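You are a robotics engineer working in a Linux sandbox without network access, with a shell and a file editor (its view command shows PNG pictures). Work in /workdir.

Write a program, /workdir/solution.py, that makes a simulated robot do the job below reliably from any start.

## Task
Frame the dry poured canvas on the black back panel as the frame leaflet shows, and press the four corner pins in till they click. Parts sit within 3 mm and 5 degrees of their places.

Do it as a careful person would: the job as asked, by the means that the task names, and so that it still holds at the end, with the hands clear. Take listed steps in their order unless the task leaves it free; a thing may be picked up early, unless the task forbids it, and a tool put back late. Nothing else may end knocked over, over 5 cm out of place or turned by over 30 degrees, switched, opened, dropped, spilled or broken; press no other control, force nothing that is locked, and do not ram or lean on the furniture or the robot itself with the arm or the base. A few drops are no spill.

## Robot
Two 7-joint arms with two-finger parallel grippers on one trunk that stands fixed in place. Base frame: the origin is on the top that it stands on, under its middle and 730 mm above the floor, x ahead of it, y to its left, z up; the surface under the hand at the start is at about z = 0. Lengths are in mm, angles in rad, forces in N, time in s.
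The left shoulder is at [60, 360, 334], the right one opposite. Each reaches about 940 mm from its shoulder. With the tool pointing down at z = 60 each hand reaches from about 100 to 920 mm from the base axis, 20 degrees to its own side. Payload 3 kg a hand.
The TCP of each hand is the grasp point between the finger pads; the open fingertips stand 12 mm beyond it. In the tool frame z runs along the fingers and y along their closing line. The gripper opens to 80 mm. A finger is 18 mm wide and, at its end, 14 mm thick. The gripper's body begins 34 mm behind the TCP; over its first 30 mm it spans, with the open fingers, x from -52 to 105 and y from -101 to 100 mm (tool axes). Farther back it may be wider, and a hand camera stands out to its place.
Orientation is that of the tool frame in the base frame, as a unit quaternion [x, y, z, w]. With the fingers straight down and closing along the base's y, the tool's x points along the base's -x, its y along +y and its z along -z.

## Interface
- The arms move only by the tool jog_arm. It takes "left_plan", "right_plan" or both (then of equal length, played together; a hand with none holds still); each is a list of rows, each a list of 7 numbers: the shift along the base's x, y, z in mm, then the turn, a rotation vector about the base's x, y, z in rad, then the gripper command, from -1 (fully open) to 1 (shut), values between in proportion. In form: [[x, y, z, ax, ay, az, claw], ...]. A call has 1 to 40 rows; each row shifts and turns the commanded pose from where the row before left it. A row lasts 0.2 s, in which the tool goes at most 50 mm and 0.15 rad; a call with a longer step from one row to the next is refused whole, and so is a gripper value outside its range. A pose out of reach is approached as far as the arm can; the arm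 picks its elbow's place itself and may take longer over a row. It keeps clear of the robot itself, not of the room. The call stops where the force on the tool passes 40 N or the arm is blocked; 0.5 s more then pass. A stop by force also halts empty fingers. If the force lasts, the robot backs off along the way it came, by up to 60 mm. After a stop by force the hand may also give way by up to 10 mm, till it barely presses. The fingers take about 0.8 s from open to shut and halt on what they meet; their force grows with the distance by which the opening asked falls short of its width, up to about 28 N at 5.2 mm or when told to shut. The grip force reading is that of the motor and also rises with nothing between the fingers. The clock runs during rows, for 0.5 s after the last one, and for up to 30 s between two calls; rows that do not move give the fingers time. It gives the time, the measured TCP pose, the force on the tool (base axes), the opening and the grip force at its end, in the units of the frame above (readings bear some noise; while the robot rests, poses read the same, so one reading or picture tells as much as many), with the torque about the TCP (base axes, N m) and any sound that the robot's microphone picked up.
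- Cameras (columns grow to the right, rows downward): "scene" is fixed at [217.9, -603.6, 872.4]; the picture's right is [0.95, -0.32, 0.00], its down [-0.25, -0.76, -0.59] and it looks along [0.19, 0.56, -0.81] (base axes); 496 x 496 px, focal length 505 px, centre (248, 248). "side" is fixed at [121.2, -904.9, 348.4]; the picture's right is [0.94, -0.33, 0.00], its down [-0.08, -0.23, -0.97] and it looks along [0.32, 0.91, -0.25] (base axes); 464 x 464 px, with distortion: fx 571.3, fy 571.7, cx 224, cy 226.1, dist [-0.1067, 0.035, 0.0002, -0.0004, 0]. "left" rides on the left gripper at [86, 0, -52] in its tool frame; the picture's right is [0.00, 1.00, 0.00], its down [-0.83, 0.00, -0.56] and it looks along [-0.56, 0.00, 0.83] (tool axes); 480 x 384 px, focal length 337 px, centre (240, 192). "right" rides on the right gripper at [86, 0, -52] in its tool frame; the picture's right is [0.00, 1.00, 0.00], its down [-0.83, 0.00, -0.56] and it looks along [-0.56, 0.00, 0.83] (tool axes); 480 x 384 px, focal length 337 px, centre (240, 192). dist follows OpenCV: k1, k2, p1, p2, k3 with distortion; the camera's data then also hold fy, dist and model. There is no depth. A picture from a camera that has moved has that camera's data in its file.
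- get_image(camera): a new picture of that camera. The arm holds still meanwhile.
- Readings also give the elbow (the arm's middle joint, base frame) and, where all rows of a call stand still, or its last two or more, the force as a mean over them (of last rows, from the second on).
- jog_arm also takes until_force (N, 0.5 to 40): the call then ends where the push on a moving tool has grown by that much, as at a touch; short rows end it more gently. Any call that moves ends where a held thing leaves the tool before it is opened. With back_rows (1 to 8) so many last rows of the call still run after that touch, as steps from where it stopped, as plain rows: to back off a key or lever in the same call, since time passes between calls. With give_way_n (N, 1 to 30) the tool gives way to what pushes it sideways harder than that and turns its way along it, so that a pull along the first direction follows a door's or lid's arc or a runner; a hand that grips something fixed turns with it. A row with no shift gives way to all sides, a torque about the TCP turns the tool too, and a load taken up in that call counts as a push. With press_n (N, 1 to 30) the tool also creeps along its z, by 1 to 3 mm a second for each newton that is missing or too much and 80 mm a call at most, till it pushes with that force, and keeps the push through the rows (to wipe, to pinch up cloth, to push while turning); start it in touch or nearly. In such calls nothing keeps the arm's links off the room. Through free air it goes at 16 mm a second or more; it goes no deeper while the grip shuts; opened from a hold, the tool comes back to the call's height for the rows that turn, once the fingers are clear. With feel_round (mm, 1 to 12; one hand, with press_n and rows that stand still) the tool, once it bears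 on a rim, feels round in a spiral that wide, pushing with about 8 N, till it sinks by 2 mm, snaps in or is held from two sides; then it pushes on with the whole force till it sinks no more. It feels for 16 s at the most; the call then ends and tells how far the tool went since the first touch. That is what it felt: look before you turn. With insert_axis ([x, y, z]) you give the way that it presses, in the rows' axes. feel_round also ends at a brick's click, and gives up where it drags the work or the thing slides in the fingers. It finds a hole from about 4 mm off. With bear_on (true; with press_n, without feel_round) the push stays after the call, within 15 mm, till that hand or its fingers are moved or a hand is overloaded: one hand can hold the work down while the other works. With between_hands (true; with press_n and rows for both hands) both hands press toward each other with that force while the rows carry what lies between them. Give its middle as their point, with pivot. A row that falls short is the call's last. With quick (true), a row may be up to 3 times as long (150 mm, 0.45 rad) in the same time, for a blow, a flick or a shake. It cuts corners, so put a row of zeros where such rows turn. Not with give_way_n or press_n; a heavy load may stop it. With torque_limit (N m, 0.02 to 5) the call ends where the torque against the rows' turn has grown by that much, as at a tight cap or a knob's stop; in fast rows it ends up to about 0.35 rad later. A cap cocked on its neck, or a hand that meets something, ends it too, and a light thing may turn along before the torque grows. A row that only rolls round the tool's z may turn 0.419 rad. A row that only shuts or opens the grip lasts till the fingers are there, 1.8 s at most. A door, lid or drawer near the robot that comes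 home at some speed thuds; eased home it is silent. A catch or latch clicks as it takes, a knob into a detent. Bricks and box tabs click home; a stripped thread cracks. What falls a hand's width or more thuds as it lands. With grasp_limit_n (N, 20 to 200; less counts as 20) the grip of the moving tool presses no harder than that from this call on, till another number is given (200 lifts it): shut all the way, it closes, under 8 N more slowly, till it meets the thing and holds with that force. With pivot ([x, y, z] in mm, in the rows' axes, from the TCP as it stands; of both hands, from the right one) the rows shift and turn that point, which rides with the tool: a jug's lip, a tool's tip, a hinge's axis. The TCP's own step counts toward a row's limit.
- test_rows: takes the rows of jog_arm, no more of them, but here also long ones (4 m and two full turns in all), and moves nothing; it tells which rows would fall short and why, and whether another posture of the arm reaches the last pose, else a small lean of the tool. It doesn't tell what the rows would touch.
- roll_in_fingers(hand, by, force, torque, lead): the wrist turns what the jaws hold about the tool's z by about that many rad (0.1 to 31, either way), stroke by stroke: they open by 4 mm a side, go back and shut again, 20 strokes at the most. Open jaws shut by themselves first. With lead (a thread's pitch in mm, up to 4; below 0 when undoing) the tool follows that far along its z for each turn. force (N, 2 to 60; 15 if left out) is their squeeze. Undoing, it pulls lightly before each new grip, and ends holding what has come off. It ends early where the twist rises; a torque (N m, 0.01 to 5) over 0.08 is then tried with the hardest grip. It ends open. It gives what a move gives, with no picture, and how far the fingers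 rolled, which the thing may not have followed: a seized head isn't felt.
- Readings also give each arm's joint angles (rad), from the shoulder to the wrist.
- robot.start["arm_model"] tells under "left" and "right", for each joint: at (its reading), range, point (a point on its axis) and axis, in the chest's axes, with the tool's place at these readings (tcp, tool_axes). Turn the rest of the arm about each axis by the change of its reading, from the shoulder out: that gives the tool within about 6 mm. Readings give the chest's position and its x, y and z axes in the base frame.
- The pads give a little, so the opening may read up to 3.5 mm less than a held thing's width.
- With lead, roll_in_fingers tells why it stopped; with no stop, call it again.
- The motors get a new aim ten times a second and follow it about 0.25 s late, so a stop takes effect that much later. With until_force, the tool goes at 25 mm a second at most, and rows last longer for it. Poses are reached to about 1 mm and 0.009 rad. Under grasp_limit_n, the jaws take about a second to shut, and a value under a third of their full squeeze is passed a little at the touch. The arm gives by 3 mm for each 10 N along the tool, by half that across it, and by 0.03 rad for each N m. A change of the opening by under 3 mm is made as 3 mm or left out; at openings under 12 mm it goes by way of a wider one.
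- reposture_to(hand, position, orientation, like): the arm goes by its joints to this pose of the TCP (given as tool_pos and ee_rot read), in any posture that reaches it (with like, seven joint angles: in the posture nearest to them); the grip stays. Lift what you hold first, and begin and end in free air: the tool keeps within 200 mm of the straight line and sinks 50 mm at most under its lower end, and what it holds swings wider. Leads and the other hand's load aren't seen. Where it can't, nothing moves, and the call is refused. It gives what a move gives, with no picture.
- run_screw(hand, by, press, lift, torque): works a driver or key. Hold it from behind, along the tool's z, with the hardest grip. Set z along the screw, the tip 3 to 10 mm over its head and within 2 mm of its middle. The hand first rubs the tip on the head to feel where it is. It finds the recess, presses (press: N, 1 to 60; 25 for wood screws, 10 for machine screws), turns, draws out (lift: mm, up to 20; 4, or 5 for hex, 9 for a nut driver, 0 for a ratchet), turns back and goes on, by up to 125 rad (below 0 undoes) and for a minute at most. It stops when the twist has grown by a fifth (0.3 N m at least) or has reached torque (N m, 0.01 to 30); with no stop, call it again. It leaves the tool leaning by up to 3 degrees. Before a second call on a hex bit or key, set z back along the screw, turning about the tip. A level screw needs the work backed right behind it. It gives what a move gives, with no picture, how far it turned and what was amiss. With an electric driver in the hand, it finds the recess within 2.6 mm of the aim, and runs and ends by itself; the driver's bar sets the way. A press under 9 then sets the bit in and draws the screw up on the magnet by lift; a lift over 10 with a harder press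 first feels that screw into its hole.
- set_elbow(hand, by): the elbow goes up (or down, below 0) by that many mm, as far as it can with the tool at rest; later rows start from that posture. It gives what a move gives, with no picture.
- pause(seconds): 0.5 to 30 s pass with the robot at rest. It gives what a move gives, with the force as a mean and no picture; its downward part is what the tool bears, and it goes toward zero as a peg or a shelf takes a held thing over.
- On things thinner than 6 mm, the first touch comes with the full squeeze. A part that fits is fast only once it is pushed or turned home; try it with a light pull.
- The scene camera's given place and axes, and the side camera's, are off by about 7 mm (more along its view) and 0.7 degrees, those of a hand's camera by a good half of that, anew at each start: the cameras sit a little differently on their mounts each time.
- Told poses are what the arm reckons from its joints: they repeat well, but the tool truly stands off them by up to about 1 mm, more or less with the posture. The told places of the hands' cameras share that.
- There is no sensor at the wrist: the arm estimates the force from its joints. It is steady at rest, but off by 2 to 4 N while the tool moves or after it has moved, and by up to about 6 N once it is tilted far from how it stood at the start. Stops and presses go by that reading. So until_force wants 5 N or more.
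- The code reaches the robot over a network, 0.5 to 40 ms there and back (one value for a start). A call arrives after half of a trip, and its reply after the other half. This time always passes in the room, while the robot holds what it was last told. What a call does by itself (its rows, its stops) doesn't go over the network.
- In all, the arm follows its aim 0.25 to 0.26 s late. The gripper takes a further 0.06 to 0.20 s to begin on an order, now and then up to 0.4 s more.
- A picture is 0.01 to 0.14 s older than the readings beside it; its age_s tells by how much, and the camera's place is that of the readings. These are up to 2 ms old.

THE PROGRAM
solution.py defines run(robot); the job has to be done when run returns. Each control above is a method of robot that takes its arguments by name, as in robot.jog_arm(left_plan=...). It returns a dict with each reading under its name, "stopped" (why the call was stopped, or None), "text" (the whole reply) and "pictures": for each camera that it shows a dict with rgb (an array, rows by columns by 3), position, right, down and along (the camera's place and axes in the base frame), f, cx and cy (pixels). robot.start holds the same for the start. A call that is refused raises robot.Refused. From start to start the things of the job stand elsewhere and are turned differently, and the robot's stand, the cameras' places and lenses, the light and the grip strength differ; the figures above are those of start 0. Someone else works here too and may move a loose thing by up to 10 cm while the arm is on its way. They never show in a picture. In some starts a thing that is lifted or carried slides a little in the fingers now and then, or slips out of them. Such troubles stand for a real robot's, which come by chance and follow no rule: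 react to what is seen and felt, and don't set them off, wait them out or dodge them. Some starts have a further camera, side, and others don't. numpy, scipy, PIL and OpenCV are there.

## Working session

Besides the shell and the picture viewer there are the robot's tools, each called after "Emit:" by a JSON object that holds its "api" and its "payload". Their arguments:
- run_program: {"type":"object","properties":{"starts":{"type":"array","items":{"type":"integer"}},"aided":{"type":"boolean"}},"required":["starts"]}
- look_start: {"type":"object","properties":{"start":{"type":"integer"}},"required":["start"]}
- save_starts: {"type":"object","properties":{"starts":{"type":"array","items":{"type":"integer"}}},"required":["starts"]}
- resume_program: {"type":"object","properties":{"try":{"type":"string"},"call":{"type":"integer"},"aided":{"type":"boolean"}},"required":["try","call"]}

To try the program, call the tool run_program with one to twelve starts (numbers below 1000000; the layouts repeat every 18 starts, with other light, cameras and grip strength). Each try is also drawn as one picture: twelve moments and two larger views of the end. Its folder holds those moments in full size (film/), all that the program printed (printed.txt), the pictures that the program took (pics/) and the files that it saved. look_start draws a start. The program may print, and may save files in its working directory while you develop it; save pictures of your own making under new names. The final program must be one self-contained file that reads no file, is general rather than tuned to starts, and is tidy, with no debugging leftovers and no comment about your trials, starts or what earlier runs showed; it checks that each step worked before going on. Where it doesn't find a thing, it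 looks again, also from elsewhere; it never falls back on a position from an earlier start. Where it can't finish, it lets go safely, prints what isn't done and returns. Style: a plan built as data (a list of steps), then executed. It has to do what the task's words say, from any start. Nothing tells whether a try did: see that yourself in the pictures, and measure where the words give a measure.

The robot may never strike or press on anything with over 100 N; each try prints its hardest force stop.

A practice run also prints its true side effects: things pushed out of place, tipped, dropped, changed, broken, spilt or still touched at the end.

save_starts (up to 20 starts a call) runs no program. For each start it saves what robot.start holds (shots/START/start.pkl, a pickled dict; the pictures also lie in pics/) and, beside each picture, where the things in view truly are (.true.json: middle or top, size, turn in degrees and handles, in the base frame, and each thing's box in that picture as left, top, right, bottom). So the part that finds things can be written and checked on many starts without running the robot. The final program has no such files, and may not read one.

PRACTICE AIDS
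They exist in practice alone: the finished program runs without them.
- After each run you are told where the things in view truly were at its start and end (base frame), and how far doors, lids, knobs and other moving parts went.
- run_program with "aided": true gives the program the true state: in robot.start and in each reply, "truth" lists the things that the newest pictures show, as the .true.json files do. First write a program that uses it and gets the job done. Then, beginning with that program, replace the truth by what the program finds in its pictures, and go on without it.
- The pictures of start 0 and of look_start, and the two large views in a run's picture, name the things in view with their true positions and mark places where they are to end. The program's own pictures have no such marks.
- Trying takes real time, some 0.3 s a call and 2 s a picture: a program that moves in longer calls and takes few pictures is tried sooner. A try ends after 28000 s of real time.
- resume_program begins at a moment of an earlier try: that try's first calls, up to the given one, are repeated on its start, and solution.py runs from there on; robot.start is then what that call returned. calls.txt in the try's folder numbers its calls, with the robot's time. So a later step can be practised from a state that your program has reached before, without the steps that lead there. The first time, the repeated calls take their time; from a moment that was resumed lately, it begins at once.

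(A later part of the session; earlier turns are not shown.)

```bash
cd /workdir; cat src/h_grips.py src/k_job.py
```

```text
# ---------------------------------------------------------------------------------------------
# Choosing how to take a part and how to set it down. Costs are about 1 for each thing that is
# awkward, and infinite for what cannot be done.
# ---------------------------------------------------------------------------------------------

DIRECT, BY_THE_TABLE, BY_THE_OTHER_HAND, AWKWARD, HOPELESS = 0.0, 4.0, 8.0, 9.5, 20.0
LEAST_GAP, RELEASE_GAP = 2.5, 3.5
WIDEST = 60.0
BATCH = 400


class Grips:
    """Ways to take a shape, as tool poses in its frame. Each row is a pose, the point that it
    grips, a cost, the detour that the part then makes to its seat, and by how many degrees the
    fingers may come askew. That only turns a pin, but it rolls a bar, which may then slip away."""

    def __init__(self, shape, rows):
        rows = [row for row in rows if not inside(apply(inverse(row[0]), shape.skin), HAND_BOXES, 3).any()]
        self.square, self.detours = np.array([row[0] for row in rows]), np.array([row[3] for row in rows])
        ways = [(shift(*point) @ turn("x", skew) @ shift(*-point) @ G, k, cost, abs(skew))
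                for k, (G, point, cost, _, most) in enumerate(rows) for skew in range(-most, most + 1, 10)]
        columns = [np.array(column) for column in zip(*ways)]
        widths = widths_across(shape, columns[0])
        kept = (column[widths < WIDEST] for column in (*columns, widths))
        self.poses, self.rows, self.costs, self.skews, self.widths = kept
        self.costs += self.skews / 12 + (shape is not PIN) * 9 * ramp(self.skews, 10, 40)


def widths_across(shape, grips, margin=2):
    """How far the fingers, wider by the margin, must be open to come to these poses on a shape."""
    x, y, z = np.moveaxis(clouds_at(np.linalg.inv(grips), shape.skin), -1, 0)
    return 2 * (abs(y) * ((abs(x) < 9 + margin) & (z < FINGERTIP))).max(1)


def tips_at(frame, lean, depth):
    """The tool pose that leans in a frame with z up, with the fingers' lowest corner so deep."""
    corner = np.array([-9 * np.sign(lean), 0, FINGERTIP])
    return frame @ shift(z=-depth) @ turn("y", lean) @ DOWN @ shift(*-corner)


def in_own_view(points):
    """Which points of the tool's frame the hand's camera sees."""
    x, _, z = apply(turn("y", CAMERA_LEAN), points - CAMERA_PLACE).T
    return abs(x) < 0.53 * z


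def bar_grips(shape, offsets, depths, leans=(-25, -18, -10, 0, 15, 30, 40)):
    """Across a bar, from above or from a side."""
    rows, length = [], shape.size[0]
    for roll, offset in itertools.product((0, 90, -90), sorted({s * x for x in offsets for s in BOTH})):
        points = apply(turn("x", -roll), shape.skin)
        section = points[abs(points[:, 0] - offset) < 9]
        low, high = section.min(0), section.max(0)
        top = turn("x", roll) @ shift(offset, (low[1] + high[1]) / 2, high[2])
        for depth, flip, lean in itertools.product(depths, (0, 180), leans):
            G = tips_at(top @ turn("z", flip) @ shift(5 * np.sign(lean)), lean, depth)
            ends = apply(inverse(G), [(s * length / 2, 0, 0) for s in BOTH])
            cost = (lean / 35) ** 2 + (2.5 * offset / length) ** 2 + 0.7 * (not in_own_view(ends).any())
            detour = DIRECT
            if roll:
                leaves_room = offset * G[0, 0] > 0.22 * length and lean <= 0
                detour = BY_THE_OTHER_HAND + BY_THE_TABLE * (not leaves_room)
            cost = cost + 0.5 * (depth < 12) + (depth < 6)
            rows.append((G, apply(top, (0, 0, -depth / 2)), cost, detour, 40))
    return Grips(shape, rows)


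LYING = turn("y", 83)


def pin_grips():
    """Round the head, round the shaft from the side or from beyond the tip, or across the head's faces
    with the fingertips just short of the shaft. At a lean of 0 the fingers come from the pin's side,
    at 90 from beyond its head."""
    rows, head = [], 20 * UP
    leans = (-55, -45, -35, -20, 0, 12, 24, 32, 39, 45, 52, 60, 70, 80, 90)
    for lean, flip in itertools.product(leans, (0, 180)):
        frame = shift(*head) @ turn("y", 90 + lean) @ turn("z", flip)
        detour = DIRECT if lean > 20 and not flip else BY_THE_TABLE
        for x, z in ((0, 6.5), (0, 9), (0, 10.5), (-3.7, 7.9), (3.7, 7.9), (-5, 9), (5, 9)):
            cost = 0.1 * abs(x) + 0.15 * (z - 6.5)
            rows.append((frame @ shift(-x, 0, -z), head, cost, detour, 20))
    for lean, flip, along in itertools.product((-25, -15, 0, 15, 30, 40), (0, 180), (5, -3, -10, -16)):
        G = tips_at(shift(z=along) @ inverse(LYING) @ turn("z", flip), lean, 3.2 + along / 8)
        rows.append((G, along * UP, 1 + (min(along, 0) / 11) ** 2, BY_THE_TABLE, 50))
    for lean, flip, along in itertools.product((-90, -75, -60), (0, 180), (-8, -17)):
        frame = shift(z=along) @ turn("y", 90 + lean) @ turn("z", flip)
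        rows.append((frame @ shift(z=-6.5), along * UP, 1.5 - along / 17, BY_THE_TABLE, 0))
    for lean, flip, aside in itertools.product(range(-48, 49, 12), (90, -90), (-5, 0, 5)):
        frame = shift(*head) @ turn("z", lean) @ turn("y", 90) @ turn("z", flip)
        cost = 1.2 + abs(aside) / 8 + abs(lean) / 48
        rows.append((frame @ shift(aside, 0, -FINGERTIP - 3.6), head, cost, BY_THE_TABLE, 10))
    return Grips(PIN, rows)


GRIPS = {SPACER: bar_grips(SPACER, (0, 20, 37, 62, 69), (13, 8)), PIN: pin_grips(),
         LOWER_RAIL: bar_grips(LOWER_RAIL, (0, 24, 42, 60), (5, 7, 14)),
         UPPER_RAIL: bar_grips(UPPER_RAIL, (0, 24, 42, 60), (5, 7, 14))}

# Ways to hold a lower rail when it serves as a pusher.
HANDLES = bar_grips(LOWER_RAIL, (42, 60, 70), (9, 14), (-25, -15, 0, 15, 30, 40, 45, 50))

# How far above its seat a part first meets something, from how far above it may be let go, and by
# how much its height in the fingers may be misjudged.
FIRST_MEETS = {SPACER: PEG_HEIGHT, LOWER_RAIL: PEG_HEIGHT, UPPER_RAIL: 19.0, PIN: 40.0}
MOST_DROP = {SPACER: 3.0, LOWER_RAIL: 5.0, UPPER_RAIL: 5.0, PIN: 26.0}
HOLD_DOUBT = 1.5


def alike(shape, poses):
    """The poses, and all others in which a shape fills the same room."""
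    spins = np.array([turn("z", a) for a in range(0, 360, {PIN: 15, CANVAS: 90}.get(shape, 180))])
    return (np.array(poses)[:, None] @ spins).reshape(-1, 4, 4)


def ways_in(shape, seats):
    """The poses in which a part may be brought to the seats. A rail leans outwards about its
    underside, so that it is on its pegs before the inner finger comes down to the canvas."""
    if shape in RAILS:
        seats = [S @ shift(0, 0.4, -17) @ turn("x", lean) @ shift(z=17)
                 for S in seats for lean in (3.5, 7, 11)]
    return alike(shape, seats)


def finger_clouds(poses, widths, gap):
    points = skin(finger_boxes(0, 2 * gap), 5)
    sides = np.repeat(BOTH, len(points) // 2)[:, None] * [0, 0.5, 0]
    return clouds_at(poses, points + np.reshape(widths, (-1, 1, 1)) * sides)


def summed(costs, *stages):
    """Adds to the costs what each stage gives for the indices of the cases that are still open."""
    costs = np.array(costs, float)
    for stage in stages:
        hopeful = np.flatnonzero(np.isfinite(costs))
        for k in range(0, len(hopeful), BATCH):
            costs[hopeful[k:k + BATCH]] += stage(hopeful[k:k + BATCH])
    return costs


def lean_costs(poses):
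    return np.where(poses[:, 2, 2] < -0.25, 0.5 * (1 + poses[:, 2, 2]), np.inf)


def hand_costs(arms, poses, relief, costs=0.0):
    """Adds what it costs each arm to bring its hand to these poses, the fingers aside."""
    costs = summed(costs + lean_costs(poses),
                   lambda k: tightness(relief, clouds_at(poses[k], HAND_SKIN), (2, 1.5), (10, 10)))
    return np.array([summed(costs, lambda k: reach_cost(arm, poses[k], relief)) for arm in arms])


def pick_costs(arms, poses, widths, relief):
    """What it costs each arm to put its fingers round a part at these tool poses."""
    def fingers(k):
        near, far = relief.headroom(finger_clouds(poses[k], widths[k], LEAST_GAP), 1, 4)
        return np.where(near < 0.7, np.inf, 0.7 * ramp(near, 2, 0.7) + ramp(far, 0.7, -2))

    return hand_costs(arms, poses, relief, summed(lean_costs(poses), fingers))


def landings(arms, shape, grips, targets, relief, most_drop):
    """For each arm, grip and target pose of a part, the cost of letting it go there; and for each
    grip and target, how far above the target the hand has to stay."""
    poses = (targets[None] @ grips[:, None]).reshape(-1, 4, 4)
    widths = np.repeat(widths_across(shape, grips), len(targets))

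    def needed(k):
        return np.maximum(0.7 - relief.headroom(finger_clouds(poses[k], widths[k], RELEASE_GAP), 1)[0],
                          4 - relief.headroom(clouds_at(poses[k], HAND_SKIN), 3)[0]).clip(0)

    drops = summed(np.where(np.isfinite(lean_costs(poses)), 0, np.inf), needed)
    poses[:, 2, 3] += np.minimum(drops, most_drop)
    costs = hand_costs(arms, poses, relief, np.where(drops > most_drop, np.inf, (drops / most_drop) ** 2))
    return costs.reshape(len(arms), len(grips), -1), drops.reshape(len(grips), -1)


Pick = collections.namedtuple("Pick", "cost part arm grip square width detour")


def picks_for(arms, part, seats, relief, most=np.inf):
    """Yields different ways to take a part that is to go to one of the seats, cheapest first."""
    grips, spins = GRIPS[part.shape], np.eye(4)[None]
    if part.shape is PIN:
        standing = abs(part.T[2, 2]) > 0.9
        spins = alike(PIN, spins) if standing else np.array([turn("z", a) for a in (0, -10, 10)])
    poses = (spins[:, None] @ grips.poses).reshape(-1, 4, 4)
    rows, widths, skews, own_costs = (np.tile(column, len(spins))
                                      for column in (grips.rows, grips.widths, grips.skews, grips.costs))
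    if any(math.dist(S[:3, 3], part.place) < 12 for S in seats):
        own_costs = np.where(skews, np.inf, own_costs)
    detours = np.maximum(grips.detours[rows], BY_THE_TABLE * ((skews > 10) | (not len(seats))))
    least = own_costs + detours
    order = np.argsort(least)[:(least < most).sum()]
    costs, detours = np.full((len(arms), len(poses)), np.inf), np.tile(detours, (len(arms), 1))
    hands, spent = clouds_at(poses, np.array([(0, 0, -150), (100, 0, -60)])), np.zeros(costs.shape, bool)
    seating = {}
    for first in range(0, len(order), BATCH):
        batch, rest = order[first:first + BATCH], order[first + BATCH:]
        costs[:, batch] = pick_costs(arms, part.T @ poses[batch], widths[batch], relief) + own_costs[batch]
        direct = batch[np.isfinite(costs[:, batch].min(0)) & (detours[0, batch] == DIRECT)]
        new = sorted(set(rows[direct]) - set(seating))
        if new:
            targets = ways_in(part.shape, seats)
            onward, _ = landings(arms, part.shape, grips.square[new], targets, relief, MOST_DROP[part.shape])
            seating.update(zip(new, np.minimum(onward.min(2), BY_THE_TABLE).T))
        for k in direct:
            detours[:, k] = seating[rows[k]]
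        costs[:, batch] += detours[:, batch]
        costs[spent] = np.inf
        while costs.min() < least[rest].min(initial=most):
            a, k = np.unravel_index(costs.argmin(), costs.shape)
            square = spins[k // len(grips.rows)] @ grips.square[rows[k]]
            yield Pick(costs[a, k], part, arms[a], poses[k], square, widths[k], detours[a, k])
            spent[a] |= abs(hands - hands[k]).max((1, 2)) < 15
            costs[spent] = np.inf


def pick_cost(arms, part, seats, relief, most):
    """The cost of the best way to take a part, or the most that matters."""
    return next((pick.cost for pick in picks_for(arms, part, seats, relief, most)), most)


# ---------------------------------------------------------------------------------------------
# The job.
# ---------------------------------------------------------------------------------------------

SPARE_TRIES = 16


def picks_of(shop, part, to_seat):
    return picks_for(shop.arms, part, shop.free_seats(part.shape) if to_seat else [], shop.relief(part))


def first_within_reach(shop, picks):
    picks = itertools.islice(picks, 40)
    return next((pick for pick in picks if shop.within_reach(pick.arm, pick.part.T @ pick.grip)), None)


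def move(shop, part, to_seat):
    """Takes a part to a free seat if that is wanted and can be done, or else to a better place. Tells
    whether it was carried, rather than only pushed along."""
    pick = first_within_reach(shop, picks_of(shop, part, to_seat))
    if part.shape is PIN:
        pushing = [(sweep, 5.5), (shove, 5.5), (drag, HOPELESS)]
    else:
        pushing = [(drag, 5 + part.looks)]
    effort = pick.cost - pick.detour if pick else np.inf
    if any(effort > bearable and push(shop, part) for push, bearable in pushing):
        follow_board(shop)
        return False
    if pick is None:
        raise Trouble(f"there is no way to take the {part.shape.name}")
    take(shop, pick)
    handed = pick.detour >= BY_THE_OTHER_HAND and hand_over(shop, pick.arm)
    arm = shop.other(pick.arm) if handed else pick.arm
    if not (to_seat and (handed or pick.detour < BY_THE_TABLE) and seat(shop, arm)):
        lay_down(shop, arm)
        if not np.allclose(pick.grip, pick.square):
            follow_board(shop)
    return True


def sits(shop, part):
    """Whether a part lies flat in a seat. A bar that is down so far can only be on its pegs."""
    ends = [(s * part.shape.size[0] / 2, 0, 0) for s in BOTH]
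    off = apply(part.T, ends) - apply(nearest_seat(shop, part), ends)
    if part.shape is CANVAS:
        return misfit(shop, part) < 4.5 and np.linalg.norm(off.mean(0)[:2]) < 2.3
    return part.shape is not PIN and misfit(shop, part) < 7 and abs(off[:, 2]).max() < 3


def on_panel(shop, part):
    above = box((-100, 100), (-100, 100), (PANEL_TOP, 200), shop.bench)
    return inside(apply(part.T, part.shape.skin), [above]).any()


def in_hole(shop, pin):
    return pin.T[2, 2] > 0.97 and any(math.dist(S[:2, 3], pin.place[:2]) < 4 for S in shop.free_seats(PIN))


def easiest(shop, parts, shape=None):
    """The part that is easiest to take, and the arm for it. Only parts of the shape go to seats."""
    options = []
    for part in parts:
        pick = next(picks_of(shop, part, part.shape is shape), None) if part.shape in GRIPS else None
        cost, arm = (pick.cost, pick.arm) if pick else (2 * AWKWARD, shop.nearer_arm(part.place))
        options.append((cost + part.looks, part, arm))
    return min(options, key=lambda option: option[0])[1:]


def next_part(shop, shape):
    """The part to deal with next, and the arm for it. What lies on the panel comes first."""
    for part in shop.loose(shape):
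        if misfit(shop, part) < 12 or shape is PIN and in_hole(shop, part):
            return part, shop.arm_at_work()
    in_the_way = [part for part in shop.loose(*SEATS) if on_panel(shop, part)]
    return easiest(shop, in_the_way or shop.loose(shape), shape)


def advance(shop, shape):
    """Looks at one part, and does what brings the parts of this shape nearer to their seats."""
    if shop.missing([shape]):
        search(shop, shape)
    part, arm = next_part(shop, shape)
    if part.shape is PIN is shape and in_hole(shop, part):
        return press_pin(shop, part)
    inspect(shop, arm, part)
    if part.shape is shape and sits(shop, part):
        part.T = shift(*part.place[:2], nearest_seat(shop, part)[2, 3]) @ turn("z", heading(part.T[:3, 0]))
        part.seated = True
    elif part.shape is CANVAS:
        lay_canvas(shop, part)
    else:
        move(shop, part, part.shape is shape)


def recover(shop):
    """Brings the hands, empty, up out of whatever went wrong."""
    shop.arm_at_work().shunned.append(shop.arm_at_work().goal)
    for arm in shop.arms:
        if arm.load and arm.opening < 1.5:
            arm.load.T = arm.T @ arm.hold
            shop.forget(arm.load)
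            arm.load = None
        if arm.load:
            arm.move(shift(z=20) @ arm.aim, speed=6, exact=False)
            lay_down(shop, arm)
        elif arm.T[2, 3] < 120:
            arm.set_gap(min(max(arm.gap, arm.opening + 2 * RELEASE_GAP), FULL_OPENING))
            with contextlib.suppress(Blocked):
                arm.move(hover_over(shop, arm.aim, 20), speed=8)


def persist(shop, action, done, tries):
    """Repeats an action till something is done, and recovers from each trouble on the way."""
    troubled = any(arm.load for arm in shop.arms)
    for _ in range(tries):
        try:
            if troubled:
                recover(shop)
            if troubled and shop.parts:
                with contextlib.suppress(Trouble):
                    follow_board(shop)
            troubled = False
            if done():
                return
            action()
        except Trouble as trouble:
            print(f"Trying again: {trouble}.")
            troubled = True
    if troubled or not done():
        raise Stuck("it was tried too often")


def take_stock(shop):
    persist(shop, lambda: survey(shop), lambda: shop.parts, 4)


def assemble(shop, shape):
    tries = 4 * len(SEATS[shape]) + SPARE_TRIES
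    persist(shop, lambda: advance(shop, shape), lambda: not shop.free_seats(shape), tries)


def can_wait(shop, pin):
    """Whether a pin will be easy to take once the frame stands, or at least easier than now."""
    most = max(pick_cost(shop.arms, pin, [], shop.relief(pin), AWKWARD) - 1, BY_THE_TABLE + 0.5)
    picks = picks_for(shop.arms, pin, shop.free_seats(PIN), shop.relief_before(PIN, pin), most)
    return first_within_reach(shop, picks)


def free_pins(shop):
    """Moves those pins into the open that the frame would box in, or that no hand can reach."""
    free = []

    def waiting():
        return [pin for pin in shop.loose(PIN) if pin not in free]

    def free_one():
        if not waiting():
            search(shop, PIN)
        pin, arm = easiest(shop, waiting())
        inspect(shop, arm, pin)
        if can_wait(shop, pin) or move(shop, pin, False):
            free.append(pin)

    with contextlib.suppress(Stuck):
        persist(shop, free_one, lambda: not waiting() and not shop.missing([PIN]), 4 + SPARE_TRIES)


def looks_seated(shop, part, views):
    boxes = shop.scenery + shop.boxes(part)
    score, T = fit(part.shape, part.T, views, (2, 2, 2, 1, 1, 1), boxes, (4, 3, 2, 2))
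    return score > 0.3 and math.dist(T[:3, 3], nearest_seat(shop, part)[:3, 3]) < 6


def check_frame(shop):
    """Looks the finished frame over. A pin that does not look home is felt for and pressed again."""
    views = []
    persist(shop, lambda: views.extend(follow_board(shop)), lambda: views, 4)
    for part in shop.parts:
        part.seated = part.shape is SPACER or looks_seated(shop, part, views)
    doubtful = shop.loose(CANVAS, *RAILS)
    assemble(shop, PIN)
    if doubtful:
        raise Stuck(f"the {doubtful[0].shape.name} does not look seated")


def clear_hands(shop):
    def park_both():
        for arm in shop.arms:
            shop.park(arm)

    persist(shop, park_both, lambda: all(arm.parked for arm in shop.arms), 4)


def give_up(shop):
    """Sets down whatever the hands hold, and takes them clear."""
    with contextlib.suppress(Trouble):
        recover(shop)
    for arm in shop.arms:
        with contextlib.suppress(Trouble):
            if arm.load:
                arm.touch(shift(z=FINGERTIP - arm.aim[2, 3]) @ arm.aim, 6, 5)
                let_go(shop, arm)
            shop.park(arm)


Step = collections.namedtuple("Step", "words action arguments")

PLAN = [
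    Step("find the back panel and the parts", take_stock, ()),
    Step("set the two spacers on their pegs", assemble, (SPACER,)),
    Step("lay the canvas on the spacers", assemble, (CANVAS,)),
    Step("move pins out of the frame's way", free_pins, ()),
    Step("set the two lower rails on their pegs", assemble, (LOWER_RAIL,)),
    Step("set the two upper rails across them", assemble, (UPPER_RAIL,)),
    Step("press the four corner pins in", assemble, (PIN,)),
    Step("check the finished frame", check_frame, ()),
    Step("take the hands clear", clear_hands, ()),
]


def run(robot):
    shop = Shop(robot)
    for number, step in enumerate(PLAN):
        try:
            step.action(shop, *step.arguments)
        except Exception as trouble:
            give_up(shop)
            print(f"Giving up: {trouble}. Not done: {'; '.join(step.words for step in PLAN[number:])}.")
            return
    print("The canvas is framed.")
```

```bash
cd /workdir; sed -n 1,340p src/i_skills.py
```

```text
# ---------------------------------------------------------------------------------------------
# Looking closely.
# ---------------------------------------------------------------------------------------------

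MOST_LOOKS = 20


def two_views(shop, arm, points, distance, boxes):
    """Two pictures of these points from different sides, each where the boxes hide few of them."""
    shop.make_way(arm)
    middle, relief = points.mean(0), shop.room_for(arm)
    poses = np.array([looking_at(middle, distance * k, yaw, pitch)
                      for k in (1, 1.3, 1.8) for yaw in range(0, 360, 20) for pitch in (-15, 5, 20, 34, 55)])
    eyes = clouds_at(poses, CAMERA_PLACE[None])[:, 0]
    sights = eyes - middle
    costs = summed(2 * np.log(np.linalg.norm(sights, axis=1) / distance),
                   lambda k: tightness(relief, clouds_at(poses[k], OPEN_HAND_SKIN), (10, 20), (25, 40)))
    costs = summed(hand_costs([arm], poses, relief, costs)[0],
                   lambda k: [4 * hidden(eye, points, boxes).mean() for eye in eyes[k]])
    arm.gap, views = FULL_OPENING, []
    while len(views) < 2 and np.isfinite(costs.min()):
        turns = [np.linalg.norm(step_between(arm.aim, T)[3:]) for T in poses]
        k = np.argmin(costs + 0.3 * np.array(turns))
        costs[k] = np.inf
        if shop.within_reach(arm, poses[k]):
            views.append(shop.look(arm, poses[k]))
            costs += 5 * ramp(unit(sights) @ unit(sights[k]), 0.8, 0.95)
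    return views


def close_views(shop, arm, shape, T, boxes):
    return two_views(shop, arm, apply(T, shape.core[::2]), 150 + 0.45 * max(shape.size), boxes)


def search(shop, shape):
    """Looks for the missing parts of a shape, each time where one is likeliest to lie unseen."""
    relief, boxes, odds = shop.relief(), shop.scenery + shop.boxes(), shop.odds[shape]
    spots = apply(shop.bench, SPOTS)
    spots[:, 2] = relief.under(spots) + 6
    odds[spots[:, 2] > 80] = 0
    near = np.linalg.norm(spots[::7, None] - spots, axis=2) < 90
    for _ in range(MOST_LOOKS):
        patch = near[np.argmax(near @ odds)]
        points = spots[patch][np.argsort(-odds[patch])[:60]]
        odds[patch] *= 0.5
        views = two_views(shop, shop.nearer_arm(points[0]), points, 270, boxes)
        for view in views:
            central = np.linalg.norm(view.project(spots) - view.centre, axis=1) < 170
            odds[view.shows(spots, boxes) & central] *= 0.35
        shop.sight_parts(views)
        if not shop.missing([shape]):
            return
    raise Stuck(f"the {shape.name} is nowhere to be seen")


def floor_of(shop, part):
    """The relief of what a loose part may rest on, or None for one that sits on pegs or in a hole."""
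    if part.shape is PIN and part.T[2, 2] > 0.9 or misfit(shop, part) < 22:
        return None
    return shop.relief(*(other for other in shop.parts if other.place[2] >= part.place[2]))


def nearest_seat(shop, part):
    seats = alike(part.shape, shop.bench @ np.array(SEATS[part.shape]))
    return min(seats, key=lambda S: apart(part.shape, S, part.T))


def misfit(shop, part):
    return apart(part.shape, nearest_seat(shop, part), part.T)


def lose(shop, part, why):
    shop.forget(part)
    raise Trouble(f"the {part.shape.name} {why}")


def inspect(shop, arm, part):
    """Measures where a part is, from close by."""
    boxes = shop.scenery + shop.boxes(part)
    views = close_views(shop, arm, part.shape, part.T, boxes)
    guesses = [part.T]
    if part.shape is CANVAS:
        level = shift(*part.place[:2], SEATS[CANVAS][0][2, 3] + 5) @ turn("z", heading(part.T[:3, 0]))
        guesses += [level @ turn("z", a) @ shift(5) @ turn("y", 4.5) @ turn("z", -a)
                    for a in (0, 90, 180, 270)]
    found = [settled([(part.shape, T) for T in guesses], views, boxes, floor_of(shop, part))]
    if found[0][0] < SURE and views:
        others = [other for other in shop.parts if other is not part]
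        anew = sighted([part.shape], 1, views, shop.bench, shop.backdrop, shop.relief(part), others)
        found += [(score, seen) for score, seen in anew
                  if score > SURE and (found[0][0] < LIKELY or math.dist(seen.place, part.place) < 30)]
    score, seen = max(found, key=lambda pair: pair[0])
    if score < LIKELY:
        lose(shop, part, "is not where it was")
    part.T, part.looks = seen.T, part.looks + 1


def last_look(shop, part, *arms):
    """Measures once more, from just above it, where on the level a part is, if it can be seen."""
    views, boxes = [arm.look() for arm in arms], shop.scenery + shop.boxes(part)
    steep = abs(part.T[2, :3]) > 0.7
    if colour_share(part.shape, part.T, views, boxes)[1] < 0.25:
        return
    score, T = fit(part.shape, part.T, views, np.r_[3 * ~steep, 3 * steep], boxes, (12, 8, 5, 3, 2, 2))
    if score < 0.3 or math.dist(T[:3, 3], part.place) > 4:
        lose(shop, part, "has been moved")
    part.T = T


def look_at_load(shop, arm):
    """Measures how a part sits in the fingers, between which it may have slid and swivelled."""
    part = arm.load
    closing = abs(arm.hold[1, :3]) > 0.7
    spread = np.r_[np.where(closing, 0.7, 2), np.where(closing, 4, 1.5)]
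    anchors = [TIP, HEAD] if part.shape is PIN else [apply(inverse(arm.hold), 6 * UP)]
    score, T = fit(part.shape, arm.T @ arm.hold, [arm.look()], spread, shop.boxes(),
                   (16, 12, 8, 5, 3, 2, 2), anchors=anchors)
    if score > 0.2:
        arm.hold = inverse(arm.T) @ T
    part.T = arm.T @ arm.hold


# ---------------------------------------------------------------------------------------------
# Taking parts and setting them down.
# ---------------------------------------------------------------------------------------------

def hover_over(shop, T, height):
    """The tool pose above T whose fingers are that far above all that is near them."""
    (room,) = shop.relief().headroom(finger_clouds(T[None], 0, 20), 2)
    return shift(z=max(height - room[0], height)) @ T


def take(shop, pick):
    arm, part, relief = pick.arm, pick.part, shop.relief(pick.part)
    gaps = [gap for gap in (8, 6, 4.5, 3.5)
            if relief.headroom(finger_clouds((part.T @ pick.grip)[None], pick.width, gap), 3)[0] > 0.7]
    arm.gap = pick.width + 2 * max(gaps, default=LEAST_GAP)
    shop.go(arm, hover_over(shop, part.T @ pick.grip, 20))
    last_look(shop, part, arm)
    goal = part.T @ pick.grip
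    arm.move(hover_over(shop, goal, 4), speed=8)
    if arm.touch(goal, 8, 3) and arm.T[2, 3] > goal[2, 3] + 1.2:
        raise Trouble(f"the fingers met something beside the {part.shape.name}")
    miss = apply(inverse(arm.T), goal[:3, 3]) * (1, 0, 1)
    arm.set_gap(0)
    (width,) = widths_across(part.shape, pick.square[None], -2)
    if not width - 4 < arm.opening < pick.width + 2:
        raise Trouble(f"the fingers missed the {part.shape.name}")
    if arm.touch(shift(z=12) @ arm.aim, 18, 4):
        raise Trouble(f"the {part.shape.name} is caught on something")
    arm.load, arm.hold = part, shift(*miss) @ inverse(pick.square)
    arm.move(shift(z=25) @ arm.aim, speed=8)
    look_at_load(shop, arm)


def let_go(shop, arm):
    part = arm.load
    part.T = arm.T @ arm.hold
    arm.load = None
    arm.set_gap(arm.opening + 1 + 2 * RELEASE_GAP)
    arm.move(hover_over(shop, arm.aim, 20), speed=8)
    return part


def best_landing(shop, arm, targets, most_drop):
    """The best of the target poses for what a hand holds, and how far above it to let go; or None."""
    part, grip = arm.load, inverse(arm.hold)
    costs, drops = landings([arm], part.shape, grip[None], np.array(targets), shop.relief(), most_drop)
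    for k in np.argsort(costs[0, 0])[:8]:
        if np.isfinite(costs[0, 0, k]) and shop.within_reach(arm, shift(z=drops[0, k]) @ targets[k] @ grip):
            return targets[k], drops[0, k]
    return None


def resting_places(shop, arm):
    """Yields poses on level ground, well clear of the frame, for what a hand holds, as (cost, pose).
    What cannot be laid flat is let go at a slant, or else from a little higher up."""
    shape, grip, relief = arm.load.shape, inverse(arm.hold), shop.relief()
    spots = [(x, y) for x in range(-210, 121, 30) for y in range(-350, 351, 25) if max(abs(x), abs(y)) > 170]
    flat = alike(PIN, [LYING]) if shape is PIN else np.array([turn("x", a) for a in (0, 90, -90)])
    manners = [(slant, 0, 12) for slant in (0, -13, 13, -26, 26, 52) if shape is PIN or not slant]
    for slant, lift, margin in manners + [(slant, 12, 3) for slant in (0, -18, 18)]:
        stances = turn("y", slant) @ flat
        stance = stances[np.argmin((stances @ grip)[:, 2, 2])]
        stance = shift(z=-apply(stance, shape.skin)[:, 2].min()) @ stance
        targets = np.array([shop.bench @ shift(x, y) @ turn("z", yaw) @ stance
                            for x, y in spots for yaw in range(0, 360, 45)])
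        clouds = clouds_at(targets, shape.skin[::3])
        low = relief.under(clouds, -6).min(1)
        near, far = relief.under(clouds, margin).max(1), relief.under(clouds, 40).max(1)
        targets[:, 2, 3] += low + lift
        level = (near - low < 1) & (low < BOARD_TOP + 1) & (off_columns(clouds, arm) > 25)
        aside = abs(targets[:, 1, 3] - shop.bench[1, 3])
        costs = np.where(level, ramp(far - low, 0, 30) + ramp(aside, 200, 600), np.inf)
        costs = summed(costs, lambda k: landings([arm], shape, grip[None], targets[k], relief, 3)[0][0, 0])
        best = np.argsort(costs)[:np.isfinite(costs).sum()][:90]
        yield from ((costs[k] + abs(slant) / 13 + lift / 3, targets[k]) for k in best[::1 + len(best) // 35])


def set_down(shop, arm, target):
    shop.go(arm, shift(z=20) @ target @ inverse(arm.hold))
    look_at_load(shop, arm)
    goal = target @ inverse(arm.hold)
    arm.move(shift(z=6) @ goal, speed=6)
    arm.touch(shift(z=-1) @ goal, 6)
    let_go(shop, arm).T = target


def lay_down(shop, arm):
    """Lays what a hand holds where it is best to be taken again."""
    shape, relief, options = arm.load.shape, shop.relief_before(arm.load.shape), []
    for cost, T in resting_places(shop, arm):
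        best = min((total for total, _ in options), default=np.inf)
        if best - cost < 1.2 + 0.2 * len(options) + 0.8 * (shape is not PIN):
            break
        if shop.within_reach(arm, T @ inverse(arm.hold)):
            most = min(best - cost, BY_THE_OTHER_HAND + BY_THE_TABLE)
            later = pick_cost(shop.arms, Part(shape, T), shop.free_seats(shape), relief, most)
            options.append((cost + later, T))
    if not options:
        raise Trouble(f"there is no room to lay down the {shape.name}")
    set_down(shop, arm, min(options, key=lambda option: option[0])[1])


def crowding(relief, place):
    """How much stands round a place, from 0 to 1."""
    around = np.concatenate([radius * circle(24)[0] for radius in (25, 50, 90, 130)])
    return ramp(relief.under(place + around), BOARD_TOP, 100).mean()


def can_slide(points, way, relief, margin):
    passed = points + np.linspace(0, 1, 40)[:, None, None] * way
    room = passed[..., 2] - relief.under(passed, margin)
    return (room > np.minimum(room[0], 0) - 2).all()


def ways_out(shop, part, relief):
    """Shifts, roughly along its length, over which a part can slide; the most helpful first. If it
    can be taken at all, only those that make this easier."""
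    def effort(way):
        return pick_cost(shop.arms, Part(part.shape, shift(*way) @ part.T), [], relief, HOPELESS)

    along, now, ways = unit(part.T[:3, part.shape.long_axis] * (1, 1, 0)), effort(0 * UP), []
    for angle, length in itertools.product((0, 20, -20, 180, 160, -160), (20, 45, 75)):
        way = length * apply(turn("z", angle), along)
        if can_slide(apply(part.T, part.shape.skin), way, relief, -1):
            later = effort(way)
            if later < now - 1 or now == HOPELESS:
                ways.append((later + 10 * crowding(relief, part.place + way) + length / 100, way))
    return [way for _, way in sorted(ways, key=lambda pair: pair[0])]


def pushes(shop, pin, relief):
    """The straight ways over which a pin's head can be pushed, as (crowding at the end, length, frame
    on the ground under the head with x along the way); those that end most in the open first."""
    head, ways = apply(pin.T, HEAD), []
    for angle, length in itertools.product(range(0, 360, 10), (45, 75, 110, 160, 220)):
        frame = shift(*head[:2], relief.under(head)) @ turn("z", angle + heading(shop.bench[:3, 0]))
        end = apply(frame, (length, 0, 0))
        in_range = within(apply(inverse(shop.bench), end)[:2], SEARCHED + (15, -15))
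        if in_range and can_slide(frame[None, :3, 3], end - frame[:3, 3], relief, 6):
            ways.append((crowding(relief, end), length, frame))
    return sorted(ways, key=lambda way: way[0])


def find_again(shop, arm, pin, way):
    """Pins roll where they like, so those near the way of a push are looked for afresh."""
    track = pin.place + np.outer(np.linspace(0, 1.3, 14), way)
    for other in shop.loose(PIN):
        if np.linalg.norm(track - other.place, axis=1).min() < 40:
            other.T = shift(*way / 2) @ other.T
            shop.forget(other)
    shop.sight_parts(two_views(shop, arm, track, 230, shop.scenery + shop.boxes()))


def least_dip(frame, edge, stroke, relief):
    """The slope at which an edge that starts on the ground clears everything, while it is moved to
    these places on the x axis of a frame. Its points lie 2 mm apart."""
    heights = relief.under(apply(frame, edge + np.outer(stroke, (1, 0, 0))[:, None]), 2).max(0) - frame[2, 3]
    return max(np.where(heights > 0.5, (heights + 0.6) / np.arange(1, 2 * len(edge), 2), 0).max(), 0.07)


def strokes_along(shop, pin, frame, length, relief):
    """Ways to push a pin's head along the x axis of a frame on the ground under it, with the side of
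    a lower rail whose +x end dips to the ground so far beyond it, as (cost, poses of the rail).
    Unless it is pushed on its face, the head rolls round the tip, and it must neither get past the
    rail's end nor under the rail."""
    local = inverse(frame) @ pin.T
    (ahead, aside, _), behind = apply(local, TIP), apply(local, PIN.skin)[:, 0].min() - 16
    balls = np.array([[*arm.chain.shoulder[:2], BALL_HEIGHT] for arm in shop.arms])
    for side, beyond in itertools.product(BOTH, (13, 19, 25, 32, 40, 50, 60)):
        edge = np.outer(beyond - np.arange(1, 200, 2), (0, side, 0))
        slope = least_dip(frame, edge, np.arange(behind - 10, length - 5, 4), relief)
        past_tip = beyond - side * aside
        swings_out = side * aside < 8 and (ahead > 0 or past_tip * slope < 7)
        tip_cover = past_tip - swings_out * math.hypot(ahead, aside)
        cover = beyond if ahead > 4 * abs(aside) else min(beyond, tip_cover)
        if slope > 0.55 or cover < 8 or beyond * slope > 11.5:
            continue
        dip = math.degrees(math.atan(slope))
        blade = shift(0, side * beyond, 0.5) @ turn("z", 90 * side) @ turn("y", dip) @ shift(-100, 0, 17)
        stations = np.linspace(behind, length - 17, 2 + length // 20)
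        poses = np.array([frame @ shift(x) @ blade for x in stations])
        away = np.linalg.norm(clouds_at(poses, LOWER_RAIL.skin)[:, :, None] - balls, axis=3)
        if away.min() > BALL_RADIUS + 1.5:
            yield 3 * slope + 3 * ramp(cover, 30, 8) + 2 * ramp(max(beyond, past_tip) * slope, 8, 16), poses


def strokes(shop, pin):
    """Strokes that push a pin to where it can be taken, or at least farther into the open, and not
    away from the panel, as (cost, poses of the rail, shift of the pin), cheapest first."""
    relief, inwards, found = shop.relief(pin), unit(shop.bench[:3, 3] - pin.place), []
    ways = ((crowded, length * frame[:3, 0], list(strokes_along(shop, pin, frame, length, relief)))
            for crowded, length, frame in pushes(shop, pin, relief) if frame[:3, 0] @ inwards > 0)
    for crowded, way, options in itertools.islice((way for way in ways if way[2]), 14):
        later = pick_cost(shop.arms, Part(PIN, shift(*way) @ pin.T), [], relief, AWKWARD)
        if later < AWKWARD or crowded < 0.8 * crowding(relief, apply(pin.T, HEAD)):
            found += [(cost + later + 10 * crowded, poses, way) for cost, poses in options]
    return sorted(found, key=lambda stroke: stroke[0])


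def make_stroke(shop, pick, poses):
    """Takes a rail through three poses, draws it back as it came to the second, and puts it away."""
    arm, rail = pick.arm, pick.part
    inspect(shop, arm, rail)
    origin = rail.T
    take(shop, pick)
    shop.go(arm, shift(z=10) @ poses[0] @ inverse(arm.hold))
    look_at_load(shop, arm)
    arm.move(*poses @ inverse(arm.hold), speed=5, until_force=12)
    arm.move(shift(*10 * UP + (poses[0] - poses[1])[:3, 3]) @ arm.aim, speed=5)
    look_at_load(shop, arm)
    set_down(shop, arm, origin)


def sweep(shop, pin):
    """Takes a loose lower rail by one end, and pushes a pin into the open with the other. Tells
    whether there was a way to do that."""
```

```bash
cd /workdir; sed -n 340,660p src/i_skills.py; ls runs/047_start419 runs/047_start419/film
```

```text
    whether there was a way to do that."""
    grips = HANDLES.square[(HANDLES.detours == DIRECT) & (HANDLES.square[:, 0, 3] < 0)]
    widths, shallowness = widths_across(LOWER_RAIL, grips), ramp(grips[:, 2, 3], 18, 22)
    relief = shop.relief(pin)
    ends = [(rail, turn("z", a)) for rail in shop.loose(LOWER_RAIL) for a in (0, 180)]
    taking = np.array([pick_costs(shop.arms, rail.T @ spin @ grips, widths, shop.relief(rail))
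                       for rail, spin in ends])
    for _, poses, way in strokes(shop, pin) if ends else ():
        holding = [hand_costs(shop.arms, T @ grips, relief) for T in poses[[0, len(poses) // 2, -1]]]
        costs = taking + shallowness + np.max(holding, 0)
        for e, a, g in zip(*np.unravel_index(np.argsort(costs, None)[:4], costs.shape)):
            (rail, spin), arm = ends[e], shop.arms[a]
            stops = (rail.T @ spin, poses[0], poses[-1])
            if costs[e, a, g] < 8 and all(shop.within_reach(arm, T @ grips[g]) for T in stops):
                grip = spin @ grips[g]
                pick = Pick(costs[e, a, g], rail, arm, grip, grip, widths[g], BY_THE_TABLE)
                make_stroke(shop, pick, np.array([poses[0] @ shift(-40), poses[0], poses[-1]]) @ spin)
                find_again(shop, arm, pin, way)
                return True
    return False


def best_slide(shop, poses, costs, way, relief):
    """The best arm and tool pose from which to slide shut fingertips along a way, or None."""
    def fingers(k):
        shares = np.linspace(0, 1, 2 + int(np.linalg.norm(way) / 15))
        rooms = [relief.headroom(finger_clouds(shift(*share * way) @ poses[k], 0, 0), 2)[0]
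                 for share in shares]
        return np.where(np.min(rooms, 0) > 0.7, 0, np.inf)

    costs = np.tile(summed(costs, fingers), (len(shop.arms), 1))
    for share in (0, 1, 0.5):
        ruled_out = np.where(costs.min(0) < np.inf, 0, np.inf)
        costs += hand_costs(shop.arms, shift(*share * way) @ poses, relief, ruled_out) / 3
    for a, k in zip(*np.unravel_index(np.argsort(costs, None)[:6], costs.shape)):
        arm = shop.arms[a]
        if costs[a, k] < AWKWARD and shop.within_reach(arm, poses[k]) and arm.reaches(shift(*way) @ poses[k]):
            return arm, poses[k]
    return None


def slide(shop, part, way, arm, T):
    """Lowers shut fingertips to a pose, or presses them on what they meet before, and slides them
    along a way."""
    spot, arm.gap = inverse(part.T) @ T, 0
    shop.go(arm, hover_over(shop, T, 20))
    arm.shunned.append(T)
    last_look(shop, part, arm)
    arm.move(shift(z=14) @ part.T @ spot, speed=6)
    if arm.touch(part.T @ spot, 6, 1.5):
        arm.move(shift(z=-2) @ arm.aim, speed=1)
    arm.touch(shift(*way) @ arm.aim, 15, 3)
    slid = (arm.T - part.T @ spot)[:2, 3]
    arm.move(shift(*-unit(way)) @ arm.T, hover_over(shop, arm.T, 20), speed=8)
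    if part.shape is PIN:
        find_again(shop, arm, part, way)
    else:
        part.T = shift(*slid) @ part.T


def shove(shop, pin):
    """Pushes a pin's head into the open with shut fingertips, from behind or from over its shaft,
    along with any pins in its way. Tells whether there was a way to do that."""
    relief, cluttered, head = shop.relief(*shop.loose(PIN)), shop.relief(), apply(pin.T, HEAD)
    stances = list(itertools.product((-12, -16, -20, -24), (0, -6, 6), range(0, 360, 90), (-20, 0, 20),
                                     (-25, 0, 20, 38)))
    local = np.array([tips_at(shift(x, y) @ turn("z", side + yaw), lean, 6)
                      for x, y, side, yaw, lean in stances])
    costs = np.array([-x / 12 + abs(y) / 6 + abs(yaw) / 20 + abs(lean) / 25
                      for x, y, _, yaw, lean in stances])
    now = crowding(relief, head)
    ways = [way for way in pushes(shop, pin, relief) if way[0] < 0.8 * now and way[1] < 200]
    for _, length, frame in sorted(ways, key=lambda way: way[0] + way[1] / 1500):
        poses = shift(z=head[2] - frame[2, 3]) @ frame @ local
        lifts = (0.7 - cluttered.headroom(finger_clouds(poses, 0, 0), 1)[0]).clip(0)
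        poses[:, 2, 3] += lifts
        way = length * frame[:3, 0]
        best = best_slide(shop, poses, np.where(lifts < 10.5, costs + lifts / 10, np.inf), way, relief)
        if best:
            slide(shop, pin, way, *best)
            return True
    return False


def drag(shop, part):
    """Presses shut fingertips on a part, short of a rail's holes, and draws it towards the open. Their
    edge has to lie across a pin, or it would squeeze it aside. Tells whether there was a way to do that."""
    shape, relief, own = part.shape, shop.relief(part), Relief(part.boxes)
    along = part.T[:3, shape.long_axis]
    reaches = np.clip(np.array([-0.45, -0.25, 0, 0.25, 0.45]) * max(shape.size), -72, 72)
    spots = part.place + np.outer(reaches, along)
    spots[:, 2] = own.under(spots, 1)
    frames = [shift(*spot) @ turn("z", yaw) for spot in spots for yaw in range(0, 360, 15)]
    poses = np.array([tips_at(frame, lean, 3) for frame in frames for lean in (-25, -15, 0, 20, 38)])
    on_top = own.headroom(finger_clouds(poses, 0, 0), 0)[0] > -5.5
    steady = (shape is not PIN) | (poses[:, 2, 2] < -0.99) | (abs(poses[:, :3, 1] @ along) < 0.8)
    costs = np.where(on_top & steady, 3 * (1 + poses[:, 2, 2]), np.inf)
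    for way in ways_out(shop, part, relief):
        best = best_slide(shop, poses, costs, way, relief)
        if best:
            slide(shop, part, way, *best)
            return True
    return False


def hand_over(shop, giver):
    """Passes a bar that is held by its top and bottom to the other hand, which takes its sides.
    Tells whether there was room for that."""
    taker, part, own, relief = shop.other(giver), giver.load, inverse(giver.hold), shop.relief()
    taken = placed(own, HAND_BOXES + finger_boxes(0, 60))
    hand = np.concatenate([HAND_SKIN, skin(finger_boxes(0, 50), 6)])
    grips = GRIPS[part.shape].square[GRIPS[part.shape].detours < BY_THE_OTHER_HAND]
    grips = [G for G in grips
             if not any(inside(apply(G @ shift(z=z), hand), taken, 5).any() for z in (0, -20, -40))]
    ahead = 90 * giver.side * np.sign(own[0, 3])
    stances = itertools.product((350, 420), (-70, 0, 70), (-25, 0, 25), (35, 45, 55))
    places = np.array([shift(x, y, 300) @ turn("z", ahead + yaw) @ turn("x", math.copysign(roll, -own[1, 2]))
                       for x, y, yaw, roll in stances])
    if not grips:
        return False

    def aside(arm, T):
        return shift(0, 110 * arm.side) @ T @ shift(z=-40)

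    def costs_for(arm, poses):
        (there,) = hand_costs([arm], poses, relief)
        return hand_costs([arm], aside(arm, poses), relief, there).reshape(len(places), -1)

    costs = costs_for(taker, (places[:, None] @ grips).reshape(-1, 4, 4)) + costs_for(giver, places @ own)
    costs += [abs(G[0, 3]) / 60 + G[2, 3] / 10 for G in grips]
    if not np.isfinite(costs.min()):
        return False
    p, g = np.unravel_index(costs.argmin(), costs.shape)
    place, grip = places[p], grips[g]
    shop.go(giver, place @ own)
    look_at_load(shop, giver)
    goal, taker.gap = part.T @ grip, 45
    shop.travel(taker, aside(taker, goal))
    if not taker.move(goal @ shift(z=-40), goal, speed=5, until_force=10):
        taker.set_gap(0)
    if abs(taker.opening - part.shape.size[1]) < 3:
        taker.load, taker.hold, giver.load = part, inverse(grip), None
    empty = giver if taker.load else taker
    empty.set_gap(55)
    empty.move(empty.aim @ shift(z=-40), aside(empty, empty.aim), speed=10)
    shop.park(empty)
    if empty is taker:
        raise Trouble(f"the {part.shape.name} did not pass from hand to hand")
    look_at_load(shop, taker)
    return True


# ---------------------------------------------------------------------------------------------
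# Putting parts in their seats.
# ---------------------------------------------------------------------------------------------

def spiral(count, lengthwise, crosswise):
    """Level offsets that cover the ground evenly from the middle outwards, about so far apart."""
    k = np.arange(count)
    ways = np.c_[lengthwise * np.sin(2.4 * k), crosswise * np.cos(2.4 * k), 0 * k]
    return np.sqrt(k / np.pi)[:, None] * ways


def feel_in(arm, goal, offsets, rim, depth, force):
    """Lowers what a hand holds at one offset after another, till it sinks past the height of a rim
    on its way down to a depth. Both are heights above the goal. Tells whether it did."""
    for offset in offsets:
        aim = shift(*offset) @ goal
        arm.move(shift(z=max(rim + 3 - (arm.aim - goal)[2, 3], 0)) @ arm.aim, shift(z=rim + 3) @ aim, speed=2)
        for _ in range(3):
            if not arm.touch(shift(z=depth) @ aim, force, 1.2) or (arm.T - goal)[2, 3] > rim - 0.8:
                break
        if (arm.T - goal)[2, 3] < (rim + depth) / 2:
            return True
    return False


def lower_pin(arm, target, drop):
    """Tells whether the pin went into its hole."""
    goal, rim = target @ inverse(arm.hold), FIRST_MEETS[PIN]
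    offsets = apply(turn("z", heading(goal[:3, 1]) + 90), spiral(12, 2.9, 2.1))
    if not feel_in(arm, goal, offsets, rim, rim - 10, 6):
        return False
    arm.touch(shift(z=drop + 1 - (arm.aim - goal)[2, 3]) @ arm.aim, 14, 2)
    return True


def levelled(T):
    """The pose of a bar that is stood upright on the middle line of its underside."""
    return shift(*apply(T, -17 * UP) + 17 * UP) @ turn("z", heading(T[:3, 0]))


def edge_in(arm, target):
    """An upper rail only just fits between the lower ones, so its far end goes in first, a little
    outside the frame, and feels for its neighbour. Gives the target as that shows it to be, or None."""
    grip = inverse(arm.hold)
    frame = levelled(target) @ turn("z", 180 * (grip[0, 3] > 0))
    outside = shift(*4 * unit(target[:2, 2])) @ target @ grip

    def at(x, z, dip):
        moved = shift(x + 80, 0, z - 17) @ turn("y", dip) @ shift(-80, 0, 17)
        return frame @ moved @ inverse(frame) @ outside

    arm.move(at(-5, 24, 6), speed=3)
    if arm.touch(at(-5, 10.5, 6), 8) or not arm.touch(at(8, 10.5, 6), 7, 0.4):
        return None
    x = frame[:3, 0] @ (arm.aim - at(0, 10.5, 6))[:3, 3] + 0.4
    if arm.touch(at(x, 12, 0), 9, 1.5):
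        return None
    return shift(*(x - 1.3) * frame[:3, 0]) @ target


def lower_bar(shop, arm, target, drop):
    """Tells whether the bar went onto its pegs."""
    shape, offsets = arm.load.shape, spiral(16, 1.8, 1.4)
    if shape is UPPER_RAIL:
        target, offsets = edge_in(arm, target), spiral(10, 0.5, 1.7)
    if target is None:
        return False
    goal = target @ inverse(arm.hold)
    if not feel_in(arm, goal, apply(turn("z", heading(target[:3, 0])), offsets), PEG_HEIGHT, max(drop, 3), 9):
        return False
    arm.touch(shift(z=drop - 1.5 * (shape is SPACER) - (arm.aim - goal)[2, 3]) @ arm.aim, 9, 1.2)
    if shape in RAILS:
        upright = shift(*(arm.aim - goal)[:2, 3]) @ levelled(target) @ inverse(arm.hold)
        arm.set_gap(arm.opening + 4.5)
        arm.move(hover_over(shop, upright, 1), speed=1.5)
    return True


def seat(shop, arm):
    """Takes what a hand holds to a free seat, and lets go once it is felt to have gone in. Tells
    whether a seat was within the hand's reach."""
    part, shape = arm.load, arm.load.shape
    most_drop = MOST_DROP[shape] + HOLD_DOUBT
    for _ in range(2):
        landing = best_landing(shop, arm, ways_in(shape, shop.free_seats(shape)), most_drop)
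        if landing is None:
            return False
        shop.go(arm, shift(z=FIRST_MEETS[shape] + 20) @ landing[0] @ inverse(arm.hold))
        look_at_load(shop, arm)
        landing = best_landing(shop, arm, landing[:1], most_drop + 0.5)
        if landing and (lower_pin(arm, *landing) if shape is PIN else lower_bar(shop, arm, *landing)):
            let_go(shop, arm)
            part.T = shift(z=9 * (shape is PIN)) @ nearest_seat(shop, part)
            return True
        arm.move(shift(z=15) @ arm.aim, speed=3)
        look_at_load(shop, arm)
    raise Trouble(f"the {shape.name} does not go into its seat")


def press_pin(shop, pin):
    """Presses a pin home with shut fingertips, and feels how high its head then stands."""
    hole = nearest_seat(shop, pin)
    poses = np.array([tool_pose(apply(hole, FINGERTIP * UP - TIP), yaw) for yaw in range(0, 360, 30)])
    idle = [[arm is not shop.arm_at_work()] for arm in shop.arms]
    costs = hand_costs(shop.arms, poses, shop.relief(pin)) + idle
    a, k = np.unravel_index(costs.argmin(), costs.shape)
    arm, home = shop.arms[a], poses[k]
    arm.gap = 0
    shop.go(arm, shift(z=45) @ home)
    shop.readings["heard"] = ""
    for force, speed in ((6, 3), (18, 1.5), (26, 1.5), (34, 1.5)):
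        arm.touch(shift(z=-0.4 * force - 4) @ home, force, speed)
        proud = arm.T[2, 3] - home[2, 3]
        if proud < -4 or proud < 1.5 and force > 6 and "snap" in shop.readings["heard"]:
            break
    arm.move(shift(z=45) @ home, speed=10)
    if proud < -4:
        lose(shop, pin, "is not in its hole")
    pin.T, pin.seated = shift(z=max(proud, 0)) @ hole, proud < 1.5


def lay_canvas(shop, canvas):
    """Squeezes the canvas between the open fingers of both hands and carries it onto the spacers.
    Its far side goes down first and is drawn against its spacer, so that the near side clears the other."""
    holds = {arm: tool_pose((0, 90 * arm.side, 5.5), -90 * arm.side) for arm in (shop.left, shop.right)}

    def facing():
        return max(alike(CANVAS, [canvas.T]), key=lambda T: T[0, 0])

    def carry(*poses, speed, **options):
        return drive({arm: [T @ hold for T in poses] for arm, hold in holds.items()}, speed, **options)

    def between_hands():
        return np.mean([(arm.T @ inverse(hold))[:3, 3] for arm, hold in holds.items()], 0)

    shop.park(shop.right)
    for arm, hold in holds.items():
        arm.gap = FULL_OPENING
        shop.travel(arm, shift(40, 0, 110) @ facing() @ hold)
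    last_look(shop, canvas, *holds)
    T = facing()
    carry(shift(z=30) @ T, speed=12)
    if carry(T, speed=5, until_force=8):
        raise Trouble("the fingers met something beside the canvas")
    drive({arm: [arm.aim] * 10 for arm in holds}, 5, exact=False, between_hands=True, press_n=15)
    if not 162 < math.dist(*(arm.T[:3, 3] for arm in holds)) < 173:
        raise Trouble("the hands missed the canvas")
    T = T @ shift(y=apply(inverse(T), between_hands())[1])
    holds = {arm: inverse(T) @ arm.aim for arm in holds}
    (seat_pose,) = shop.free_seats(CANVAS)
    carry(shift(z=10) @ T, speed=3)
    carry(shift(15, 0, 88 - T[2, 3]) @ T, shift(z=88 - seat_pose[2, 3]) @ seat_pose,
          shift(z=18) @ seat_pose, speed=10)
    home = shift(*seat_pose[:3, 3] + 18 * UP - between_hands()) @ seat_pose
    way_in = [(4, 16, 5), (4, 8, 5), (-2, 8, 5), (-2, 4.5, 0), (0, 4, 0)]
    carry(*(home @ shift(x, 0, z) @ turn("y", dip) for x, z, dip in way_in), speed=1.5)
    carry(shift(z=-3) @ home, speed=1.5, until_force=8)
    way_out = [(0, 0), (0, 25), (50, 80)]
    drive({arm: [shift(x, 8 * arm.side, z) @ arm.aim for x, z in way_out] for arm in holds}, 8)
    canvas.T = seat_pose
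    for arm in shop.arms:
        shop.park(arm)
runs/047_start419:
calls.txt
film
film.png
log.txt
out.pkl
pics
printed.txt
solution.py
states.pkl

runs/047_start419/film:
00_0s.png
01_48s.png
02_117s.png
03_182s.png
04_288s.png
05_397s.png
06_613s.png
07_799s.png
08_993s.png
09_1222s.png
10_1438s.png
11_1722s.png
```

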